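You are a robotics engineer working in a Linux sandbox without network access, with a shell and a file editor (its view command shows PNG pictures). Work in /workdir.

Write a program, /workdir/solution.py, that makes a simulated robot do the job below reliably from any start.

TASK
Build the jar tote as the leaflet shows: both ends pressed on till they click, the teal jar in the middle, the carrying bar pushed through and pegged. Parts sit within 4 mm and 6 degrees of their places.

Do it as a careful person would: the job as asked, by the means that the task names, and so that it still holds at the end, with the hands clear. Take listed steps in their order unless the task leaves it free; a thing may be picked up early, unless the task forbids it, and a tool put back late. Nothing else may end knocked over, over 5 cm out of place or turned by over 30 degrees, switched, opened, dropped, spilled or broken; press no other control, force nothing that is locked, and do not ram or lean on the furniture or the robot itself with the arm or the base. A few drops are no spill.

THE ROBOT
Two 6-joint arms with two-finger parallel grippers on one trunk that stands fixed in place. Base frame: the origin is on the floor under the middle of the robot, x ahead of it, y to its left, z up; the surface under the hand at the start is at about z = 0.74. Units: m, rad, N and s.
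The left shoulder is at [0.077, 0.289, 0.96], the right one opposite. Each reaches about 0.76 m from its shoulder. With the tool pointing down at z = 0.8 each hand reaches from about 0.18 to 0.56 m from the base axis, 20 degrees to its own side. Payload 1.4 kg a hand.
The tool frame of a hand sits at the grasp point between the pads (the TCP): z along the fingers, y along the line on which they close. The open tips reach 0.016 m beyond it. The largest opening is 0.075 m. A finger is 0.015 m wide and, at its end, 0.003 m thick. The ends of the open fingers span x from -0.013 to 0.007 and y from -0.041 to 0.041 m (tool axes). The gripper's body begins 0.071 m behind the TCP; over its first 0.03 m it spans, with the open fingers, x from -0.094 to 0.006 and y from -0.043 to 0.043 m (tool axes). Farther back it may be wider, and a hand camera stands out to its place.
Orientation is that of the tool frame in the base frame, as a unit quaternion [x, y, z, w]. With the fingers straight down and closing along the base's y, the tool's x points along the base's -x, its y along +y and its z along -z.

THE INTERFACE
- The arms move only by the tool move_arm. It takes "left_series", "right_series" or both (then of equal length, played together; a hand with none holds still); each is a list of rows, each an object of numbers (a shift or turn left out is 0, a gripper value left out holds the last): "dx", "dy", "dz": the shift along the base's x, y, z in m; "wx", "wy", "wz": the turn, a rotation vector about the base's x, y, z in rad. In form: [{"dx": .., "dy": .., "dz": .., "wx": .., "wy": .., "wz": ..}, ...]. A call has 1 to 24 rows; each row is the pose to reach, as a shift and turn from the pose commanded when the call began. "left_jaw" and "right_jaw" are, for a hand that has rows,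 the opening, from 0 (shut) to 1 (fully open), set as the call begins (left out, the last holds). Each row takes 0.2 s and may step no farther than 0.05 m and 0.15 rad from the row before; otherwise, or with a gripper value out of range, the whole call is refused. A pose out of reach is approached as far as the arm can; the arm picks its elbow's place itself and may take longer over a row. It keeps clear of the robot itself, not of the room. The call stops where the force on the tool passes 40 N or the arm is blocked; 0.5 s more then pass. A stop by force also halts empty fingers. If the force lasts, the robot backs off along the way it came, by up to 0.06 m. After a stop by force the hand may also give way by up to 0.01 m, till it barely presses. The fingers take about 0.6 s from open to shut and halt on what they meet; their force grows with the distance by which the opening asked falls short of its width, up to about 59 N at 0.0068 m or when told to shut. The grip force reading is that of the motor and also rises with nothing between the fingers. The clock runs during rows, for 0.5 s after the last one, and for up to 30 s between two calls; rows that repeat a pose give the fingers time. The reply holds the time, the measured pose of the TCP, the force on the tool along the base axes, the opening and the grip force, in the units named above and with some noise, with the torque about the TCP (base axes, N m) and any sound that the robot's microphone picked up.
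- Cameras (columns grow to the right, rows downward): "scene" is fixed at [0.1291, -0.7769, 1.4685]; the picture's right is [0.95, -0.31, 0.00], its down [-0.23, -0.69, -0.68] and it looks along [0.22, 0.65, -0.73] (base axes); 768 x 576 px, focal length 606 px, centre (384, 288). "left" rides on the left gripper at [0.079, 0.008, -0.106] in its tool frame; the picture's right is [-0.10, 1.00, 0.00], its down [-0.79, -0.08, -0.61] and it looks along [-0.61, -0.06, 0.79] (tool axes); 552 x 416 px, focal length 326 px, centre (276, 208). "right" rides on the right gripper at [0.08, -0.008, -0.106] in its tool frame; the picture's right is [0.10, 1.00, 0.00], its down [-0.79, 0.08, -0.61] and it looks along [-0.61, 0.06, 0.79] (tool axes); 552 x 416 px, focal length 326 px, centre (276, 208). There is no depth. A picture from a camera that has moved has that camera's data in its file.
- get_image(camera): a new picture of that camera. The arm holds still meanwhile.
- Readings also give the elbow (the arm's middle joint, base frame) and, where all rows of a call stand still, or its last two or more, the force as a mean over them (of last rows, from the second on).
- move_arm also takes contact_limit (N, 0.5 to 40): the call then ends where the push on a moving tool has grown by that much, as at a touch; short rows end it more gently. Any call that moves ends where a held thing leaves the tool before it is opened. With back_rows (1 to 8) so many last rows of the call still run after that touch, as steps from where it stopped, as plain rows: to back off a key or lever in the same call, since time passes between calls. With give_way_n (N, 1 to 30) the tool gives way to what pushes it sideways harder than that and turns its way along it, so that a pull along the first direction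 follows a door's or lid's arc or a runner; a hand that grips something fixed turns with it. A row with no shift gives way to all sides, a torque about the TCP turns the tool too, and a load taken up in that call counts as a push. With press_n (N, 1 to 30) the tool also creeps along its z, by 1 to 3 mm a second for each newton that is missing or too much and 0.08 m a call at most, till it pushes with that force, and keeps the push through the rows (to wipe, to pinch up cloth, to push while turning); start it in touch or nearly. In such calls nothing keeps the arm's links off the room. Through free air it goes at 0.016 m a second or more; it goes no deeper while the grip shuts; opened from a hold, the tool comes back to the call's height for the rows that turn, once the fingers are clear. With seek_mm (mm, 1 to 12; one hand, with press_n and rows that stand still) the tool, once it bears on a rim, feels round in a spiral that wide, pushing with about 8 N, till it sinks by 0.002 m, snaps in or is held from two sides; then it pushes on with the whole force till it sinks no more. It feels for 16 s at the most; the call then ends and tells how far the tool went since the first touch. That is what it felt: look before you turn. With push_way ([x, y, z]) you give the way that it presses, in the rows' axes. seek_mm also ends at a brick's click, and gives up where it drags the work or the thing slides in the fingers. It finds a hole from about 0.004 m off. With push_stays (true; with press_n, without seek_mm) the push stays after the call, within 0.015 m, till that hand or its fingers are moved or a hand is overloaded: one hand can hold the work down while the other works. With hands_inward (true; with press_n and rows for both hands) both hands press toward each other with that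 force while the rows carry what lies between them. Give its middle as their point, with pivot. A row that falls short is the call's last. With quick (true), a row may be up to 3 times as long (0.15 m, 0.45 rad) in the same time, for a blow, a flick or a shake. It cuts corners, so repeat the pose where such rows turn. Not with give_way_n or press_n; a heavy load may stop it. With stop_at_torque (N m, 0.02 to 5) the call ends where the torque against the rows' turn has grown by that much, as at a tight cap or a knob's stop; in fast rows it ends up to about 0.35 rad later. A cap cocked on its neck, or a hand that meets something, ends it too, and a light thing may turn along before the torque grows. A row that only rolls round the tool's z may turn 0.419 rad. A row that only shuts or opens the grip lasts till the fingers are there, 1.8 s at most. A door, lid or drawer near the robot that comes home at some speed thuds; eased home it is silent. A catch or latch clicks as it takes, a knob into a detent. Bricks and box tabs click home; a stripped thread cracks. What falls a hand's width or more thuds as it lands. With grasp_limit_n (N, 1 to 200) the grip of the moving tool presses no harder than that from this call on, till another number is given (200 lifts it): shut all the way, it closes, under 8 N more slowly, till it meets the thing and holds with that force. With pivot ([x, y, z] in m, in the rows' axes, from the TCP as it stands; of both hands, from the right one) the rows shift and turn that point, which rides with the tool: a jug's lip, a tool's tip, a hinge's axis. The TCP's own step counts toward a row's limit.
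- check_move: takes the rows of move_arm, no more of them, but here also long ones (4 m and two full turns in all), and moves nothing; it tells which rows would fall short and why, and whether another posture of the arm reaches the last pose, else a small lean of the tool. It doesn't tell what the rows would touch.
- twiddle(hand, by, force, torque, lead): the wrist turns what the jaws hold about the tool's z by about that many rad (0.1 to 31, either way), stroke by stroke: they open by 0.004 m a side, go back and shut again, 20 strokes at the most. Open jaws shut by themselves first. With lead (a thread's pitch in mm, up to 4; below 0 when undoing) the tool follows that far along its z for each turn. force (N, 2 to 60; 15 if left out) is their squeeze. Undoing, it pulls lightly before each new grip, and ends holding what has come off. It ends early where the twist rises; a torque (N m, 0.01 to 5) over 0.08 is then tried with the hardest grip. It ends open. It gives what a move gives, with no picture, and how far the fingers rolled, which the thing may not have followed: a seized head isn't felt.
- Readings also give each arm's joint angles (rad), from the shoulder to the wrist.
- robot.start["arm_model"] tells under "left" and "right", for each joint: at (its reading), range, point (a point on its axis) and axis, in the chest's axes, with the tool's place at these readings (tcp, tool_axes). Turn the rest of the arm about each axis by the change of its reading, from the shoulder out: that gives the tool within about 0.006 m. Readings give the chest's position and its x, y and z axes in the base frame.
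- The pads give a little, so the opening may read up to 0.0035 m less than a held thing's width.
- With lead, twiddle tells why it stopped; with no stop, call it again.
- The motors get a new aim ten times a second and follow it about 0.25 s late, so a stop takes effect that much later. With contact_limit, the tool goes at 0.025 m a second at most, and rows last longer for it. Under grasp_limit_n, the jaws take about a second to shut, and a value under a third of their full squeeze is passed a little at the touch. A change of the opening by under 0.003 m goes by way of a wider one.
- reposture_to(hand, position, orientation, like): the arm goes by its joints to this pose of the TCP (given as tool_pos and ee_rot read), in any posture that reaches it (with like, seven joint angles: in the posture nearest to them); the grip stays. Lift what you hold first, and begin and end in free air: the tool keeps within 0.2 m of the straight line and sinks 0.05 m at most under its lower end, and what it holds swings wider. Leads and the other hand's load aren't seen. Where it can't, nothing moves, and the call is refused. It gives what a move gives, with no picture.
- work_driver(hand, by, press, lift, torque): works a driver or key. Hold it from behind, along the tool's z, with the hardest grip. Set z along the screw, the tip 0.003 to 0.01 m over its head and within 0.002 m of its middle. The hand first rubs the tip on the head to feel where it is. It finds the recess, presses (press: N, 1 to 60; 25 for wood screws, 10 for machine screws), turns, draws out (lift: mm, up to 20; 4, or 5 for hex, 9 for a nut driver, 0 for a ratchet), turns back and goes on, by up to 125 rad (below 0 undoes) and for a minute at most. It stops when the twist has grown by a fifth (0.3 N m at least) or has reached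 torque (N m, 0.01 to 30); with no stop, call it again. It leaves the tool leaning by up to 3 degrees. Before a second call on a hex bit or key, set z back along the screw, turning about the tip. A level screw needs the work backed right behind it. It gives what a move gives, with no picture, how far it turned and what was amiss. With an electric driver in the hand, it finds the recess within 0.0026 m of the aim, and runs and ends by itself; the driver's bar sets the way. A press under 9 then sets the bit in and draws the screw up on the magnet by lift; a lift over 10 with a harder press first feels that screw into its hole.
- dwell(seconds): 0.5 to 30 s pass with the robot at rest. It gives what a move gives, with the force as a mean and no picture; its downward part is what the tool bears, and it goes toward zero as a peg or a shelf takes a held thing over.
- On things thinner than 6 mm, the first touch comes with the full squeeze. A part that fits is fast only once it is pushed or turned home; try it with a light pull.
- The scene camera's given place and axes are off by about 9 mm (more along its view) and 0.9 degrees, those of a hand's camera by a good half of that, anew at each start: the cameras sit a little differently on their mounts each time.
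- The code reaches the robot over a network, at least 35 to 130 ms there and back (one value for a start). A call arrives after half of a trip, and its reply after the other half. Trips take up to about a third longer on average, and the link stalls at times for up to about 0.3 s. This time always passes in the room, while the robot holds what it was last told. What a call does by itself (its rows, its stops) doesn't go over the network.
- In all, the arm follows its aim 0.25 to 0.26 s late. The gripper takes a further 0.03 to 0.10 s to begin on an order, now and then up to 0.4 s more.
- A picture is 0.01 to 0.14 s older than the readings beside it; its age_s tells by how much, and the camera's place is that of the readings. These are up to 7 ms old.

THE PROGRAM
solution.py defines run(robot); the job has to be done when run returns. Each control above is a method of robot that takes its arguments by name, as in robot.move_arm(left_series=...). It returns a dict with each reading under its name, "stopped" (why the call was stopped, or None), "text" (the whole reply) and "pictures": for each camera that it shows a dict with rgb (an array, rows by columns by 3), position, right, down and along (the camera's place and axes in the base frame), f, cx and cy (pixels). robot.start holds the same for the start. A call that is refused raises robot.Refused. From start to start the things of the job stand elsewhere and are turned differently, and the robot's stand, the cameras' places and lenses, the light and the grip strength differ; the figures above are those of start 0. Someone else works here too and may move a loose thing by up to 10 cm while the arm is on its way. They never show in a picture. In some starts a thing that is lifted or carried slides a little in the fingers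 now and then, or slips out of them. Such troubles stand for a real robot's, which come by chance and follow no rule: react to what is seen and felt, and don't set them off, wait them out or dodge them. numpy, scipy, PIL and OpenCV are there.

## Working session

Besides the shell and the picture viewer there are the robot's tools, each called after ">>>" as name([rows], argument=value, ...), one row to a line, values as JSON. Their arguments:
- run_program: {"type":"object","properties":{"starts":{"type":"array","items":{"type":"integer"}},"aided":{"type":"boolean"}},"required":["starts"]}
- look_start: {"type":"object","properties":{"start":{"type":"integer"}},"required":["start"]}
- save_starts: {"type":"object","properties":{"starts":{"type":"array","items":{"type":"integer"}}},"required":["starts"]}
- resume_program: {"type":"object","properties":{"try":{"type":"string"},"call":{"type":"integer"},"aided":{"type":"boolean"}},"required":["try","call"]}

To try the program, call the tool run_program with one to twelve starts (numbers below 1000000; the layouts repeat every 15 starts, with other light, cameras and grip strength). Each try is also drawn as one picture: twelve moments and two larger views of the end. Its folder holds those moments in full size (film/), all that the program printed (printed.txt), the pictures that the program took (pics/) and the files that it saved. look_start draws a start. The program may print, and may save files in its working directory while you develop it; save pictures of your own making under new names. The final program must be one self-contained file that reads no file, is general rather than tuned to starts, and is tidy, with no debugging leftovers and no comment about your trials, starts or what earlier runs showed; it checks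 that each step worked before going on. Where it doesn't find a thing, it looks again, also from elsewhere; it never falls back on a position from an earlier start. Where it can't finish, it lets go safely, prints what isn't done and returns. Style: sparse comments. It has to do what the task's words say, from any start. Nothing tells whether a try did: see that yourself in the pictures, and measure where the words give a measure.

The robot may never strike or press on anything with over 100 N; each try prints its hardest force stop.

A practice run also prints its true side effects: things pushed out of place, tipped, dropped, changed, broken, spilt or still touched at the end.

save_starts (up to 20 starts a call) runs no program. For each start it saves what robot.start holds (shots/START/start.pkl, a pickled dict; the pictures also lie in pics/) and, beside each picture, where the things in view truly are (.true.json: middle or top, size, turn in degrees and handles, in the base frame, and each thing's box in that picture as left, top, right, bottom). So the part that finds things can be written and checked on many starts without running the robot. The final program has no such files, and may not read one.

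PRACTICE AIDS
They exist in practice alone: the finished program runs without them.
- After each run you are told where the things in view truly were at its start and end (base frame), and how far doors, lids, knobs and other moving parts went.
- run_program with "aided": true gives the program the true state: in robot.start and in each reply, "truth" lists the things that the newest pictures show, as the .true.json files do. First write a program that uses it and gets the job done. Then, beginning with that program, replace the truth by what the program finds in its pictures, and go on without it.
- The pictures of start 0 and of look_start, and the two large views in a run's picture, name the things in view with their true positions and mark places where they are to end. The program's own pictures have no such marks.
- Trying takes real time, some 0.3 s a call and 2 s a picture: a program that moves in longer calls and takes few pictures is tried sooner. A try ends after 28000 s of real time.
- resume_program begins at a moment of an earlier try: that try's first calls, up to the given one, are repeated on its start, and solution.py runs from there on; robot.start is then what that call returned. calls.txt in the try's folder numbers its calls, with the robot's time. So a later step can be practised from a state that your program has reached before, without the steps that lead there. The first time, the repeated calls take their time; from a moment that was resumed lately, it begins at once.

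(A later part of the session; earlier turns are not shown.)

View /workdir/dev/m1.png

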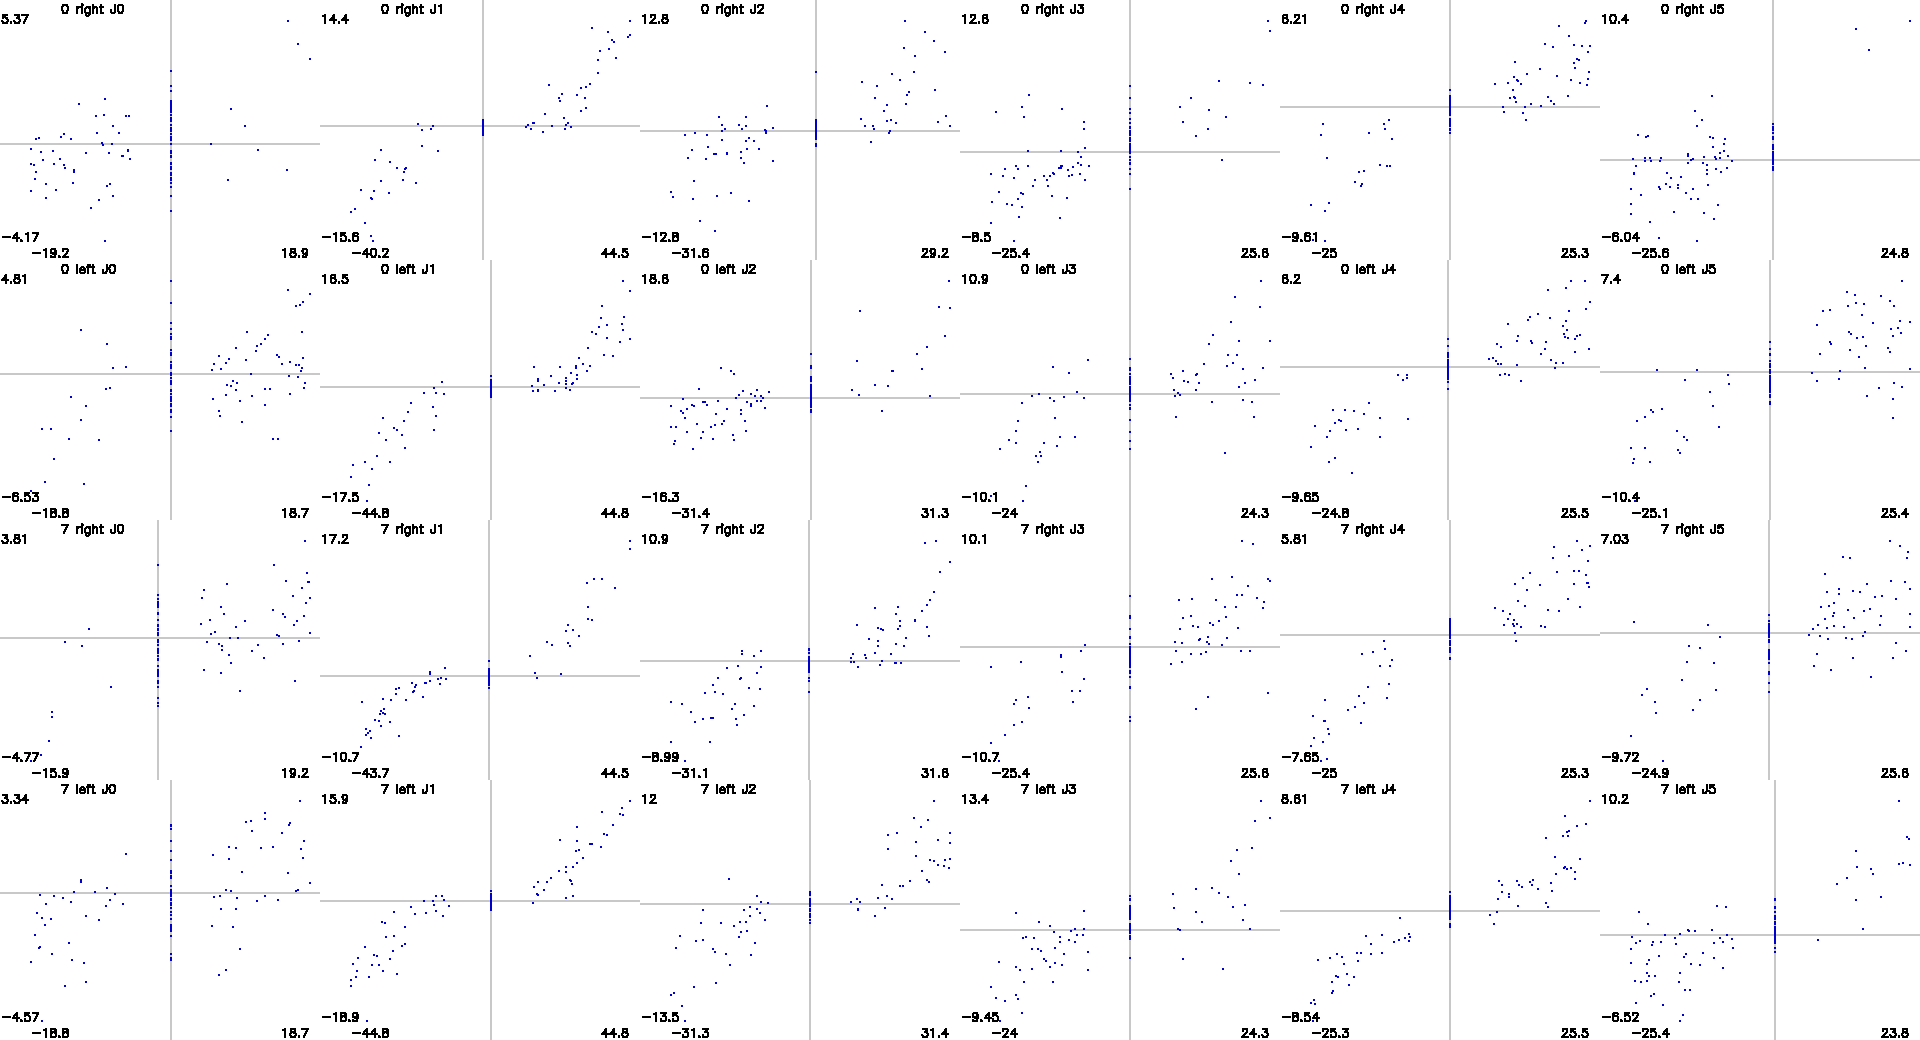

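```bash
cd /workdir; ls; ls dev src runs; cat src/a_math.py; cat dev/kin0.py; cat dev/explib.py
```

```text
dev
pics
runs
shots
solution.py
src
start0
dev:
G.json
__pycache__
ba.py
ba2.py
base0.py
cal.py
cal0.pkl
cal13.pkl
explib.py
fit0.pkl
fit0.py
fit1.pkl
fr.py
fr2.py
fr3.py
kin0.py
m1.png
m2.png
mont.py
o0.txt
o13.txt
plot.py
shape0.py
truth.py
zoom.py

runs:
002_start1
003_start0
004_start0
005_start0
005_start13
006_start0
006_start12
006_start28
006_start7
007_start0
007_start7

src:
__pycache__
a_math.py
"""Builds the jar tote: ends, slats, jars, carrying bar and pegs, each steered by the cameras."""
import itertools

import cv2
import numpy as np
from scipy.spatial import ConvexHull
from scipy.spatial.transform import Rotation

MM = 0.001
DEG = np.pi / 180
TABLE = 0.74
HANDS = ("left", "right")
EX, EY, EZ = np.eye(3)


# ---------------------------------------------------------------- poses

def unit(v):
    v = np.asarray(v, float)
    return v / np.maximum(np.linalg.norm(v, axis=-1, keepdims=True), 1e-12)


def skew(v):
    return np.array([[0, -v[2], v[1]], [v[2], 0, -v[0]], [-v[1], v[0], 0]])


def rot(w):
    angle = float(np.sqrt(np.dot(w, w)))
    if angle < 1e-9:
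        return np.eye(3) + skew(w)
    k = skew(w) / angle
    return np.eye(3) + np.sin(angle) * k + (1 - np.cos(angle)) * k @ k


def rotvec(R):
    v = 0.5 * np.array([R[2, 1] - R[1, 2], R[0, 2] - R[2, 0], R[1, 0] - R[0, 1]])
    sine, cosine = np.sqrt(v @ v), 0.5 * (R[0, 0] + R[1, 1] + R[2, 2] - 1)
    if cosine < -0.95:
        return Rotation.from_matrix(R).as_rotvec()
    return v if sine < 1e-9 else v * np.arctan2(sine, cosine) / sine


def pose(p=(0, 0, 0), R=None):
    T = np.eye(4)
    T[:3, 3] = p
    if R is not None:
        T[:3, :3] = R
    return T


def flat(x, y, z, yaw):
    return pose((x, y, z), rot(EZ * yaw))


def inv(T):
    return pose(-T[:3, :3].T @ T[:3, 3], T[:3, :3].T)


def carry(T, points):
    return np.asarray(points) @ T[:3, :3].T + T[:3, 3]


def nudge(step):
    return pose(step[:3], rot(step[3:]))


def shifted(T, by):
    return pose(T[:3, 3] + by, T[:3, :3])


def turned(T, w, about=None):
    about = T[:3, 3] if about is None else about
    R = rot(w)
    return pose(about + R @ (T[:3, 3] - about), R @ T[:3, :3])


def gap(A, B):
    """Shift and turn from pose A to pose B, along the axes of their common frame."""
    return np.concatenate([B[:3, 3] - A[:3, 3], rotvec(B[:3, :3] @ A[:3, :3].T)])


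def stepped(T, step):
    return pose(T[:3, 3] + step[:3], rot(step[3:]) @ T[:3, :3])


def adjoint(T):
    A = np.zeros((6, 6))
    A[:3, :3] = A[3:, 3:] = T[:3, :3]
    A[:3, 3:] = skew(T[:3, 3]) @ T[:3, :3]
    return A


def yaw_of(v):
    return np.arctan2(v[1], v[0])


def wrap(angle, period=2 * np.pi):
    return (angle + period / 2) % period - period / 2


def norm(v):
    return np.linalg.norm(v, axis=-1)

import numpy as np, pickle
from scipy.spatial.transform import Rotation as Rot
J=[0,1,3,4,5,6]
def rotm(a,t):
    K=np.array([[0,-a[2],a[1]],[a[2],0,-a[0]],[-a[1],a[0],0]])
    return np.eye(3)+np.sin(t)*K+(1-np.cos(t))*K@K
class Kin:
    def __init__(s,start,h):
        m=start['arm_model'][h]
        c=np.array(start['chest position']); A=np.array(start['chest axes']).T
        s.at=np.array(m['at'])[J]; s.rng=np.array(m['range'])[J]
        s.pt=np.array(m['point'])[J]@A.T+c; s.ax=np.array(m['axis'])[J]@A.T
        s.ax/=np.linalg.norm(s.ax,axis=1)[:,None]
        s.tcp=A@np.array(m['tcp'])+c; s.R=Rot.from_matrix(A@np.array(m['tool_axes']).T).as_matrix()
    def fk(s,q,full=False):
        R=np.eye(3); t=np.zeros(3); P=[];Ax=[]
        for i in range(6):
            P.append(R@s.pt[i]+t); Ax.append(R@s.ax[i])
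            Q=rotm(s.ax[i],q[i]-s.at[i])
            t=t+R@(s.pt[i]-Q@s.pt[i]); R=R@Q
        p=R@s.tcp+t; Rt=R@s.R
        if not full: return p,Rt
        P=np.array(P);Ax=np.array(Ax)
        return p,Rt,np.vstack([np.cross(Ax,p-P).T,Ax.T]),P,Ax
    def ik(s,p,R,q=None):
        q=s.at.copy() if q is None else np.array(q,float)
        for it in range(100):
            p0,R0,Jm,_,_=s.fk(q,True)
            e=np.r_[p-p0,0.3*Rot.from_matrix(R@R0.T).as_rotvec()]
            if np.linalg.norm(e)<1e-5: break
            Jm=Jm*np.array([1,1,1,.3,.3,.3])[:,None]
            dq=np.linalg.solve(Jm.T@Jm+1e-4*np.eye(6),Jm.T@e)
            dq*=min(1,0.3/np.abs(dq).max())
            q=np.clip(q+dq,s.rng[:,0],s.rng[:,1])
        return q,np.linalg.norm(e)
if __name__=='__main__':
    np.set_printoptions(precision=4,suppress=True)
    for st in (0,1,4):
        d=pickle.load(open(f'/workdir/shots/{st}/start.pkl','rb'))
        for h in ('left','right'):
            k=Kin(d,h)
            p,R,Jm,P,Ax=k.fk(np.array([0,0,np.pi/2,np.pi/2,np.pi/2,0]),True)
            print(st,h,p,R.ravel());print(P.T);print(Ax.T)
import numpy as np, cv2, pickle, sys, time
from scipy.spatial.transform import Rotation as Rot
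sys.path.insert(0,'/workdir/dev')
from kin0 import *
np.set_printoptions(precision=4,suppress=True,linewidth=200)
DOWN=np.array([[-1,0,0],[0,1,0],[0,0,-1.]])
def rz(a): return Rot.from_rotvec([0,0,a]).as_matrix()
def ry(a): return Rot.from_rotvec([0,a,0]).as_matrix()
def rx(a): return Rot.from_rotvec([a,0,0]).as_matrix()
CAMP={'left':np.array([.0795,.008,-.106]),'right':np.array([.0795,-.008,-.1075])}
def lookpose(h,T,az,el,d,off=18,roll=0):
    az,el,off=np.radians([az,el,off])
    u=np.array([np.cos(az)*np.cos(el),np.sin(az)*np.cos(el),-np.sin(el)])
    R=rz(az)@ry(-(np.pi/2-el-off))@DOWN
    R=Rot.from_rotvec(u*np.radians(roll)).as_matrix()@R
    return np.array(T)-d*u-R@CAMP[h],R
class Bot:
    def __init__(s,robot):
        s.r=robot; s.last=robot.start; s.n=0; s.log=[]
        s.kin={h:Kin(pickle.load(open('/workdir/shots/0/start.pkl','rb')),h) for h in ('left','right')}
    def pose(s,h):
        return np.array(s.last[h+'_tool_pos']),Rot.from_quat(s.last[h+'_ee_rot']).as_matrix()
    def q(s,h): return np.array(s.last[h+'_joint angles'])[J]
    def rows(s,h,rows,jaw=None,**kw):
        a={h+'_series':[dict(zip(('dx','dy','dz','wx','wy','wz'),map(float,r))) for r in rows]}
        if jaw is not None: a[h+'_jaw']=jaw
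        s.last=s.r.move_arm(**a,**kw)
        return s.last
    def go(s,h,p,R,jaw=None,step=0.04,**kw):
        p0,R0=s.pose(h)
        d=np.array(p)-p0; w=Rot.from_matrix(R@R0.T).as_rotvec()
        n=int(max(1,np.ceil(max(np.linalg.norm(d)/step,np.linalg.norm(w)/0.14))))
        assert n<=24
        return s.rows(h,[np.r_[d,w]*(k+1)/n for k in range(n)],jaw,**kw)
    def goj(s,h,p,R,jaw=None,lift=0.0):
        k=s.kin[h]; q0=s.q(h)
        q1,e=k.ik(np.array(p),R,q0)
        if e>1e-3:
            q1,e=k.ik(np.array(p),R)
        if e>1e-3: print('unreachable',h,p,q1,e); return None
        for n in range(1,25):
            P=[k.fk(q0+(q1-q0)*i/n) for i in range(n+1)]
            if all(np.linalg.norm(a[0]-b[0])<.045 and np.linalg.norm(Rot.from_matrix(a[1]@b[1].T).as_rotvec())<.135 for a,b in zip(P,P[1:])): break
        rows=[np.r_[a[0]-P[0][0],Rot.from_matrix(a[1]@P[0][1].T).as_rotvec()] for a in P[1:]]
        return s.rows(h,rows,jaw)
    def pic(s,c,tag=''):
        r=s.r.get_image(camera=c)
        s.log.append(dict(tag=tag,cam=c,pic=r['pictures'][c],truth=r.get('truth'),state={k:v for k,v in s.last.items() if k not in('pictures','truth')}))
        return r['pictures'][c]
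    def save(s):
        pickle.dump(s.log,open('log.pkl','wb'))
```

View /workdir/start0/pics/000_scene.png

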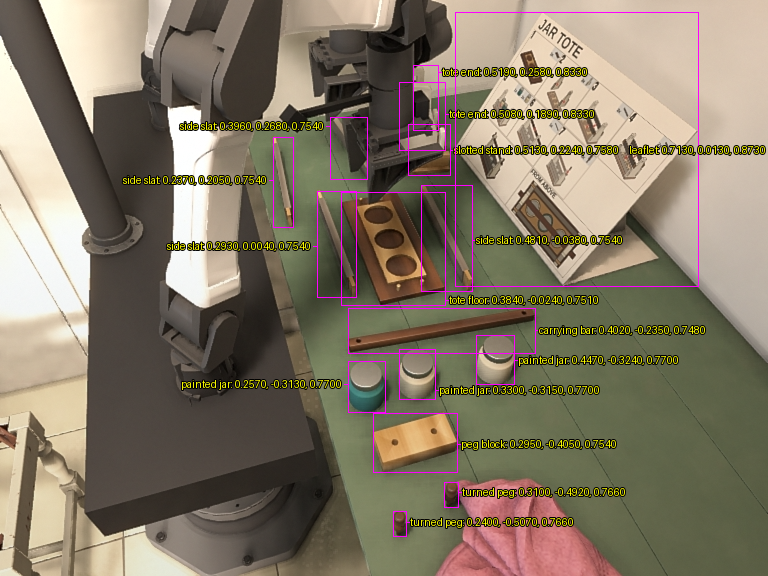

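```bash
cd /workdir; cat dev/shape0.py; cat dev/fit0.py; cat dev/G.json; cat dev/mont.py dev/zoom.py dev/plot.py
```

```text
import sys; sys.path.insert(0,'/workdir/src')
from a_math import *
class Shape:
    def __init__(s): s.E=[]; s.S=[]; s.mat=[]
    def edge(s,a,b,n1,n2,sharp,mat):
        s.E.append(np.r_[a,b,n1,n2,sharp]); s.mat.append(mat)
    def solid(s,pts): s.S.append(np.array(pts,float))
    def prism(s,outline,lo,hi,axes,mat,faces=(1,1),solid=True):
        A=np.eye(3)[list(axes)]
        P=np.c_[np.array(outline,float),np.zeros(len(outline))]@A
        w=A[2]; n=len(P)
        d=np.roll(np.array(outline,float),-1,0)-outline
        N=unit(np.c_[d[:,1],-d[:,0],np.zeros(n)])@A
        for i in range(n):
            j=(i+1)%n
            if faces[0]: s.edge(P[i]+lo*w,P[j]+lo*w,N[i],-w,1,mat)
            if faces[1]: s.edge(P[i]+hi*w,P[j]+hi*w,N[i],w,1,mat)
            s.edge(P[i]+lo*w,P[i]+hi*w,N[i-1],N[i],0,mat)
        if solid: s.solid(np.r_[P+lo*w,P+hi*w])
    def box(s,lo,hi,mat,**k):
        s.prism([(lo[0],lo[1]),(hi[0],lo[1]),(hi[0],hi[1]),(lo[0],hi[1])],lo[2],hi[2],(0,1,2),mat,**k)
        for e in s.E[-12:]: e[12]=1
    def ring(s,c,r,mat,n=24):
        a=np.arange(n+1)*2*np.pi/n; P=np.c_[np.cos(a),np.sin(a),0*a]*r+c
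        for i in range(n): s.edge(P[i],P[i+1],EZ,unit(c-(P[i]+P[i+1])/2),1,mat)
    def lathe(s,prof,c,mat,n=24,sharp=()):
        prof=np.array(prof,float); a=np.arange(n+1)*2*np.pi/n
        U=np.c_[np.cos(a),np.sin(a),0*a]; M=unit(U[:-1]+U[1:])
        d=unit(np.diff(prof,axis=0))
        N=[np.tile(-EZ,(n,1))]+[M*e[1]-EZ*e[0] for e in d]+[np.tile(EZ,(n,1))]
        P=[U*r+EZ*z+c for r,z in prof]
        for k in range(len(prof)):
            convex=k in (0,len(prof)-1) or d[k-1][0]*d[k][1]-d[k-1][1]*d[k][0]>0
            for i in range(n):
                if convex: s.edge(P[k][i],P[k][i+1],N[k][i],N[k+1][i],k in sharp,mat)
                if k: s.edge(P[k-1][i],P[k][i],N[k][i-1],N[k][i],0,mat)
            if k and abs(prof[k,1]-prof[k-1,1])>0.3: s.solid(np.r_[P[k-1][::2],P[k][::2]])
    def done(s,solids=True):
        E=np.array(s.E); s.A,s.B,s.N1,s.N2,s.sharp=E[:,:3]*MM,E[:,3:6]*MM,E[:,6:9],E[:,9:12],E[:,12]>0
        if solids:
            s.planes=[np.unique(np.round(ConvexHull(p*MM).equations,7),axis=0) for p in s.S]
        return s
def mirror(half): return half+[(-y,z) for y,z in half[::-1]]
G=dict(f_t=11,i_x=103,i_y=32,i_z=17,w_r=27,w_x=66,p_x=118,p_y=22,p_r=3,p_z=21,
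 e_w=40,e_sz=70,e_hw=22,e_nz=124,e_cz=163,e_cw=13,e_h=9,e_hz=148,e_pi=47.5,e_pz=68,e_pc=2,e_pcz=4,e_t=8,e_s0=10,
 s_x=108,s_t=3,s_y=6,b_x=135,b_r=4,j_l=21,j_lz=50,j_sz=41,j_n=19,j_nz=47,j_b=3,
 g_r=3.4,g_z=19,g_z2=28,g_z3=33,g_z4=38,g_w=5,g_c=2,
 st_a=35,st_g=9.5,st_w=9,st_b=8,pb_y=25,pb_r=4)
def shapes(G,solids=True,only=None):
    g=type('g',(),G); out={}
    def want(n): return only is None or n in only
    if want('floor'):
        s=out['floor']=Shape(); s.box((-130,-55,0),(130,55,g.f_t),'dark'); s.box((-g.i_x,-g.i_y,g.f_t),(g.i_x,g.i_y,g.i_z),'light',faces=(0,1))
        for x in (-g.w_x,0,g.w_x): s.ring(np.array([x,0,g.i_z]),g.w_r,'light')
        for x in (-g.p_x,g.p_x):
            for y in (-g.p_y,g.p_y): s.lathe([(g.p_r,g.f_t),(g.p_r,g.p_z),(0.8,23)],np.array([x,y,0]),'light',n=12)
    if want('end'):
        s=out['end']=Shape()
        half=[(55,0),(55,g.e_pz),(g.e_pi+g.e_pc,g.e_pz),(g.e_pi,g.e_pz-g.e_pcz),(g.e_pi,g.e_s0),(g.e_w,g.e_s0),(g.e_w,g.e_sz),(g.e_hw,g.e_nz),(g.e_hw,g.e_cz),(g.e_cw,171)]
        s.prism(mirror(half),-g.e_t,g.e_t,(1,2,0),'white',solid=False)
        h,z=g.e_h,g.e_hz
        s.prism([(-h,z-h),(-h,z+h),(h,z+h),(h,z-h)],-g.e_t,g.e_t,(1,2,0),'white',solid=False)
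        def so(p): s.solid([(x,y,z) for x in (-g.e_t,g.e_t) for y,z in p])
        so(mirror([(g.e_w,0),(g.e_w,g.e_sz),(g.e_hw,g.e_nz)])); so(mirror([(g.e_hw,g.e_nz),(g.e_hw,z-h)])); so(mirror([(g.e_hw,z+h),(g.e_hw,g.e_cz),(g.e_cw,171)]))
        so(mirror([(55,0),(55,g.e_s0)]))
        for k in (-1,1):
            so([(k*y,zz) for y,zz in half[:5]]); so([(k*y,zz) for y in (h,g.e_hw) for zz in (z-h,z+h)])
    if want('slat'):
        s=out['slat']=Shape(); s.box((-g.s_x,-g.s_y,0),(g.s_x,g.s_y,28),'grey')
        s.box((g.s_x,-g.s_t,0),(127,g.s_t,28),'light'); s.box((-127,-g.s_t,0),(-g.s_x,g.s_t,28),'light')
    if want('bar'):
        s=out['bar']=Shape(); s.box((-147,-8,0),(147,8,16),'dark')
        for x in (-g.b_x,g.b_x): s.ring(np.array([x,0,16.]),g.b_r,'dark',12)
    if want('jar'):
        s=out['jar']=Shape(); s.lathe([(25-g.j_b,0),(25,g.j_b),(25,g.j_sz),(g.j_n,g.j_nz)],np.zeros(3),'cream',32); s.lathe([(g.j_l,g.j_lz),(g.j_l,60)],np.zeros(3),'lid',32,sharp=(0,1))
    if want('peg'):
        s=out['peg']=Shape(); s.lathe([(g.g_r,0),(g.g_r,g.g_z)],np.zeros(3),'dark',16); s.lathe([(7,g.g_z),(7,g.g_z2),(g.g_w,g.g_z3),(7,g.g_z4),(7,53-g.g_c),(7-g.g_c,53)],np.zeros(3),'dark',16)
    if want('stand'):
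        s=out['stand']=Shape(); s.box((-65,-65,0),(65,65,g.st_b),'light')
        for c in (-g.st_a,g.st_a):
            for k in (-1,1):
                a,b=sorted((c+k*g.st_g,c+k*(g.st_g+g.st_w))); s.box((a,-65,g.st_b),(b,65,36),'light',faces=(0,1))
    if want('block'):
        s=out['block']=Shape(); s.box((-22.5,-50,0),(22.5,50,28),'light')
        for y in (-g.pb_y,g.pb_y): s.ring(np.array([0,y,28.]),g.pb_r,'light',12)
    return {k:s.done(solids) for k,s in out.items()}
KIND={'tote floor':'floor','tote end':'end','side slat':'slat','carrying bar':'bar','painted jar':'jar','turned peg':'peg','slotted stand':'stand','peg block':'block'}
def things_of(truth):
    return [(KIND[t['name']],flat(t['centre'][0],t['centre'][1],t['foot_top_z'][0],t['yaw']*DEG)) for t in truth if t['name'] in KIND]
def campose(p):
    return pose(p['position'],Rotation.from_matrix(np.c_[p['right'],p['down'],p['along']]).as_matrix())
def project(p,X): return X[...,:2]/X[...,2:]*p['f']+np.array([p['cx']-.5,p['cy']-.5])
def hidden(shape,eye,P,eps=0.0004):
    D=P-eye; hid=np.zeros(len(P),bool)
    for pl in shape.planes:
        a=pl[:,:3]@eye+pl[:,3]+eps; b=D@pl[:,:3].T
        with np.errstate(divide='ignore',invalid='ignore'):
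            t=-a/b
        lo=np.where(b<0,t,0).max(1); hi=np.where(b>0,t,1).min(1)
        hid|=(lo<hi)&~((np.abs(b)<1e-12)&(a>0)).any(1)
    return hid
def sample(shape,T,p,spacing=3):
    eye=inv(T)[:3,3]; M=eye-(shape.A+shape.B)/2
    f1=(M*shape.N1).sum(1)>0; f2=(M*shape.N2).sum(1)>0
    idx=np.nonzero((f1!=f2)|(shape.sharp&f1))[0]
    A=carry(T,shape.A[idx]);B=carry(T,shape.B[idx])
    ok=(A[:,2]>.02)&(B[:,2]>.02); idx=idx[ok]
    L=norm(project(p,A[ok])-project(p,B[ok])); n=np.where(L>1,np.clip(np.round(L/spacing),1,200),0).astype(int)
    k=np.repeat(idx,n); t=np.concatenate([(np.arange(m)+.5)/m for m in n if m]+[np.zeros(0)])
    return k,t,(f1!=f2)[k]
from shape0 import *
import pickle
def prep(p):
    im=np.log(cv2.GaussianBlur(p['rgb'].astype(np.float32),(0,0),0.6)+25)
    p['gx']=cv2.Sobel(im,-1,1,0,ksize=3)/8; p['gy']=cv2.Sobel(im,-1,0,1,ksize=3)/8
def gmask(p,cam):
    m=np.zeros(p['rgb'].shape[:2],np.uint8)
    if cam=='scene': return m
    polys={'right':[[(135,0),(135,45),(45,82),(100,160),(188,247),(200,247),(205,52),(288,52),(288,92),(390,97),(360,230),(363,262),(375,260),(480,180),(552,95),(552,0)]],
           'left':[[(0,0),(0,110),(70,190),(170,258),(182,250),(165,82),(250,75),(250,32),(345,30),(342,215),(350,243),(365,240),(508,70),(460,25),(420,0)]]}[cam]
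    cv2.fillPoly(m,[np.array(q) for q in polys],1)
    return cv2.dilate(m[::-1,::-1].copy(),np.ones((9,9)))
def points(S,things,C,p,mask,spacing=3):
    out=[]
    for i,(kind,W) in enumerate(things):
        sh=S[kind]; T=inv(C)@W
        k,t,sil=sample(sh,T,p,spacing)
        P=sh.A[k]+t[:,None]*(sh.B[k]-sh.A[k]); X=carry(T,P); u=project(p,X)
        h,w=mask.shape
        ok=(u[:,0]>3)&(u[:,0]<w-4)&(u[:,1]>3)&(u[:,1]<h-4)
        ok[ok]=mask[u[ok,1].astype(int),u[ok,0].astype(int)]==0
        for kind2,W2 in things:
            if ok.any():
                T2=inv(inv(C)@W2); ok[ok]=~hidden(S[kind2],T2[:3,3],carry(T2,X[ok]))
        k,t,sil,X,u=k[ok],t[ok],sil[ok],X[ok],u[ok]
        d=unit(project(p,X+1e-4*unit(sh.B[k]-sh.A[k])@T[:3,:3].T)-u); n=np.c_[d[:,1],-d[:,0]]
        out.append(dict(i=i,k=k,t=t,sil=sil,X=X,u=u,n=n))
    return out
def grad(p,u,n):
    u=u.astype(np.float32); sh=u.shape[:-1]
    u=u.reshape(sh[0],-1,2)
    gx=cv2.remap(p['gx'],u,None,cv2.INTER_LINEAR); gy=cv2.remap(p['gy'],u,None,cv2.INTER_LINEAR)
    n=np.broadcast_to(n,sh+(2,)).reshape(sh[0],-1,2)
    return norm(gx*n[...,:1]+gy*n[...,1:]).reshape(sh)
def coarse(p,pts,rng,sig=(.004,)*3+(.04,)*3):
    X=np.concatenate([q['X'] for q in pts]); n=np.concatenate([q['n'] for q in pts])
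    sel=rng.permutation(len(X))[:400]; X=X[sel]; n=n[sel]
    b=np.round(np.arctan2(n[:,1],n[:,0])/(np.pi/8)).astype(int)%8
    maps=[]
    for k in range(8):
        g=norm(p['gx']*np.cos(k*np.pi/8)+p['gy']*np.sin(k*np.pi/8)); g2=norm(-p['gx']*np.sin(k*np.pi/8)+p['gy']*np.cos(k*np.pi/8))
        maps.append(np.tanh(np.maximum(g-g2,0)/.08).astype(np.float32))
    mu=np.zeros(6); cov=np.diag(np.array(sig)**2)
    for r,N in ((5,3000),(4,1000),(3,800),(2,600),(1,400),(1,400),(0,400),(0,400)):
        M=np.array([cv2.GaussianBlur(cv2.dilate(m,np.ones((2*r+1,2*r+1))),(0,0),r/2+.5) for m in maps])
        Z=rng.multivariate_normal(mu,cov,N)
        Y=X@Rotation.from_rotvec(Z[:,3:]).as_matrix().transpose(0,2,1)+Z[:,None,:3]
        u=np.round(project(p,Y)).astype(int); h,w=M.shape[1:]
        sc=M[b,np.clip(u[...,1],0,h-1),np.clip(u[...,0],0,w-1)].mean(1)-0.003*((Z/sig)**2).sum(1)
        top=Z[np.argsort(-sc)[:20]]; mu=top[:8].mean(0); cov=np.cov(top.T)*1.2+1e-4*np.diag(np.array(sig)**2)
    return mu,sc.max()
def match(p,q,R):
    if not len(q['u']): q['m']=q['u'];q['w']=np.zeros(0); return
    off=np.arange(-R,R+.01,.5)
    g=grad(p,q['u'][:,None]+off[:,None]*q['n'][:,None],q['n'][:,None])
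    pk=(g[:,1:-1]>g[:,:-2])&(g[:,1:-1]>=g[:,2:])
    sc=np.where(pk,g[:,1:-1]*np.exp(-.5*(off[1:-1]/(R*.6))**2),0); j=sc.argmax(1)+1; r=np.arange(len(g))
    a,b,c=g[r,j-1],g[r,j],g[r,j+1]
    o=off[j]+.5*np.clip(.5*(a-c)/np.minimum(a-2*b+c,-1e-9),-.5,.5)
    q['m']=q['u']+o[:,None]*q['n']; q['w']=np.where(sc.max(1)>0,np.clip((b-.025)/.1,0,1),0)*np.where(q['sil'],1,.4); q['o']=o
def draw(p,pts,s=2,flip=True):
    im=cv2.resize(p['rgb'][:,:,::-1],None,fx=s,fy=s,interpolation=cv2.INTER_CUBIC)
    for q in pts:
        for j,u in enumerate(q['u']):
            good='w' in q and q['w'][j]>.2 and abs(q['o'][j])<.8
            cv2.circle(im,tuple(np.round(((u+.5)*s-.5)*16).astype(int)),12,(0,255,0) if good else (255,0,255),-1,cv2.LINE_AA,4)
    return im[::-1,::-1].copy() if flip else im
if __name__=='__main__':
    from mont import mont
    from truth import truth
    L=pickle.load(open('/workdir/runs/004_start0/log.pkl','rb'))
    S=shapes(G); things=things_of(truth(0)); rng=np.random.default_rng(0); ims=[]
    for l in L:
        p=l['pic']; prep(p); l['mask']=gmask(p,l['cam']); C=campose(p)
        for it in range(2):
            pts=points(S,things,C,p,l['mask'])
            z,sc=coarse(p,pts,rng,np.array((.004,)*3+(.04,)*3)*(1,.4)[it]); C=C@inv(nudge(z))
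        print(l['cam'],np.round(gap(campose(p),C)/np.repeat([MM,DEG],3),1),sc)
        l['C']=C; pts=points(S,things,C,p,l['mask'])
        for q in pts: match(p,q,3)
        if l['cam']!='scene': ims.append(draw(p,pts,1.15))
    mont(ims[:9],'m1.png',3);mont(ims[9:],'m2.png',3)
    pickle.dump(L,open('fit0.pkl','wb'))
{"f_t": 10.978413850044658, "i_x": 101.49702103680374, "i_y": 33.27947375353287, "i_z": 17.460628776771138, "w_r": 26.2496494387736, "w_x": 68.2235678408959, "p_x": 115.39118340280123, "p_y": 20.106029623532915, "p_r": 2.780574514000107, "p_z": 22.249404864635626, "e_w": 39.58053842771461, "e_sz": 65.63914028054023, "e_hw": 21.687979471523473, "e_nz": 124.91322491323993, "e_cz": 163.06173950022801, "e_cw": 14.235266555346312, "e_h": 8.818934165433614, "e_hz": 146.23442695946784, "e_pi": 46.60825653993952, "e_pz": 70.14536271123423, "e_pc": 5.292057267842221, "e_pcz": 5.027540460907636, "e_t": 7.882774625573307, "e_s0": 10, "s_x": 106.65680005155752, "s_t": 3.0027787574012765, "s_y": 5.710555554576429, "b_x": 134.20396061067765, "b_r": 3.1821621898388437, "j_l": 21.062857278601044, "j_lz": 48.38599373439659, "j_sz": 40.37715919833171, "j_n": 19.940732100025066, "j_nz": 47.65212845970993, "j_b": 3.9966866226776028, "g_r": 2.605986651334625, "g_z": 21.692216907870847, "g_z2": 27.520048869424443, "g_z3": 34.14393277510512, "g_z4": 40.08535371585812, "g_w": 4.993074997584422, "g_c": 2.764608601190873, "st_a": 34.94774108974057, "st_g": 8.702081704949348, "st_w": 12.295614902689211, "st_b": 7.160513841084429, "pb_y": 26.857369650451094, "pb_r": 3.8469596823138907}import cv2,sys,numpy as np
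def mont(files,out,cols=3,scale=1.0):
    ims=[cv2.imread(f) if isinstance(f,str) else f for f in files]
    h=max(i.shape[0] for i in ims); w=max(i.shape[1] for i in ims)
    rows=(len(ims)+cols-1)//cols
    M=np.zeros((rows*h,cols*w,3),np.uint8)
    for k,i in enumerate(ims):
        M[(k//cols)*h:(k//cols)*h+i.shape[0],(k%cols)*w:(k%cols)*w+i.shape[1]]=i
    if scale!=1: M=cv2.resize(M,None,fx=scale,fy=scale,interpolation=cv2.INTER_AREA if scale<1 else cv2.INTER_CUBIC)
    cv2.imwrite(out,M)
if __name__=='__main__':
    mont(sys.argv[4:],sys.argv[1],int(sys.argv[2]),float(sys.argv[3]))
import cv2,numpy as np
def zoom(rgb,x,y,w,h,s,flip=True,gain=1.0,grid=10):
    "crop in flipped coordinates, with ticks"
    im=rgb[::-1,::-1,::-1] if flip else rgb[:,:,::-1]
    c=cv2.resize(np.ascontiguousarray(im[y:y+h,x:x+w]),None,fx=s,fy=s,interpolation=cv2.INTER_CUBIC)
    c=np.clip(c*gain,0,255).astype(np.uint8)
    for X in range(-(-x//grid)*grid,x+w,grid):
        u=int((X-x+.5)*s); cv2.line(c,(u,0),(u,6),(0,255,255),1)
        if X%(2*grid)==0: cv2.putText(c,str(X),(u-12,18),0,0.4,(0,255,255),1)
    for Y in range(-(-y//grid)*grid,y+h,grid):
        v=int((Y-y+.5)*s); cv2.line(c,(0,v),(6,v),(0,255,255),1)
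        if Y%(2*grid)==0: cv2.putText(c,str(Y),(8,v+4),0,0.4,(0,255,255),1)
    return c
import cv2,numpy as np
COL=[(200,0,0),(0,0,220),(0,150,0),(200,0,200),(0,160,200),(120,120,0),(0,0,0),(120,120,120)]
def plot(series,title='',w=320,h=240,line=True,lim=None):
    im=np.full((h,w,3),255,np.uint8); A=np.concatenate([np.c_[x,y] for x,y in series]); lo,hi=A.min(0),A.max(0)+1e-9
    if lim is not None: lo,hi=np.array(lim[0],float),np.array(lim[1],float)
    f=lambda P:np.c_[30+(P[:,0]-lo[0])/(hi[0]-lo[0])*(w-40),h-20-(P[:,1]-lo[1])/(hi[1]-lo[1])*(h-40)].astype(np.int32)
    z=f(np.zeros((1,2)))[0]; cv2.line(im,(0,z[1]),(w,z[1]),(200,200,200)); cv2.line(im,(z[0],0),(z[0],h),(200,200,200))
    for k,(x,y) in enumerate(series):
        P=f(np.c_[x,y])
        if line: cv2.polylines(im,[P],False,COL[k%8],1,cv2.LINE_AA)
        for p in P: cv2.circle(im,tuple(map(int,p)),1 if line else 0,COL[k%8],-1)
    for t,p in (('%.3g'%hi[1],(0,22)),('%.3g'%lo[1],(0,h-20)),('%.3g'%lo[0],(30,h-4)),('%.3g'%hi[0],(w-40,h-4)),(title,(60,12))): cv2.putText(im,t,p,0,.4,(0,0,0))
    return im
```

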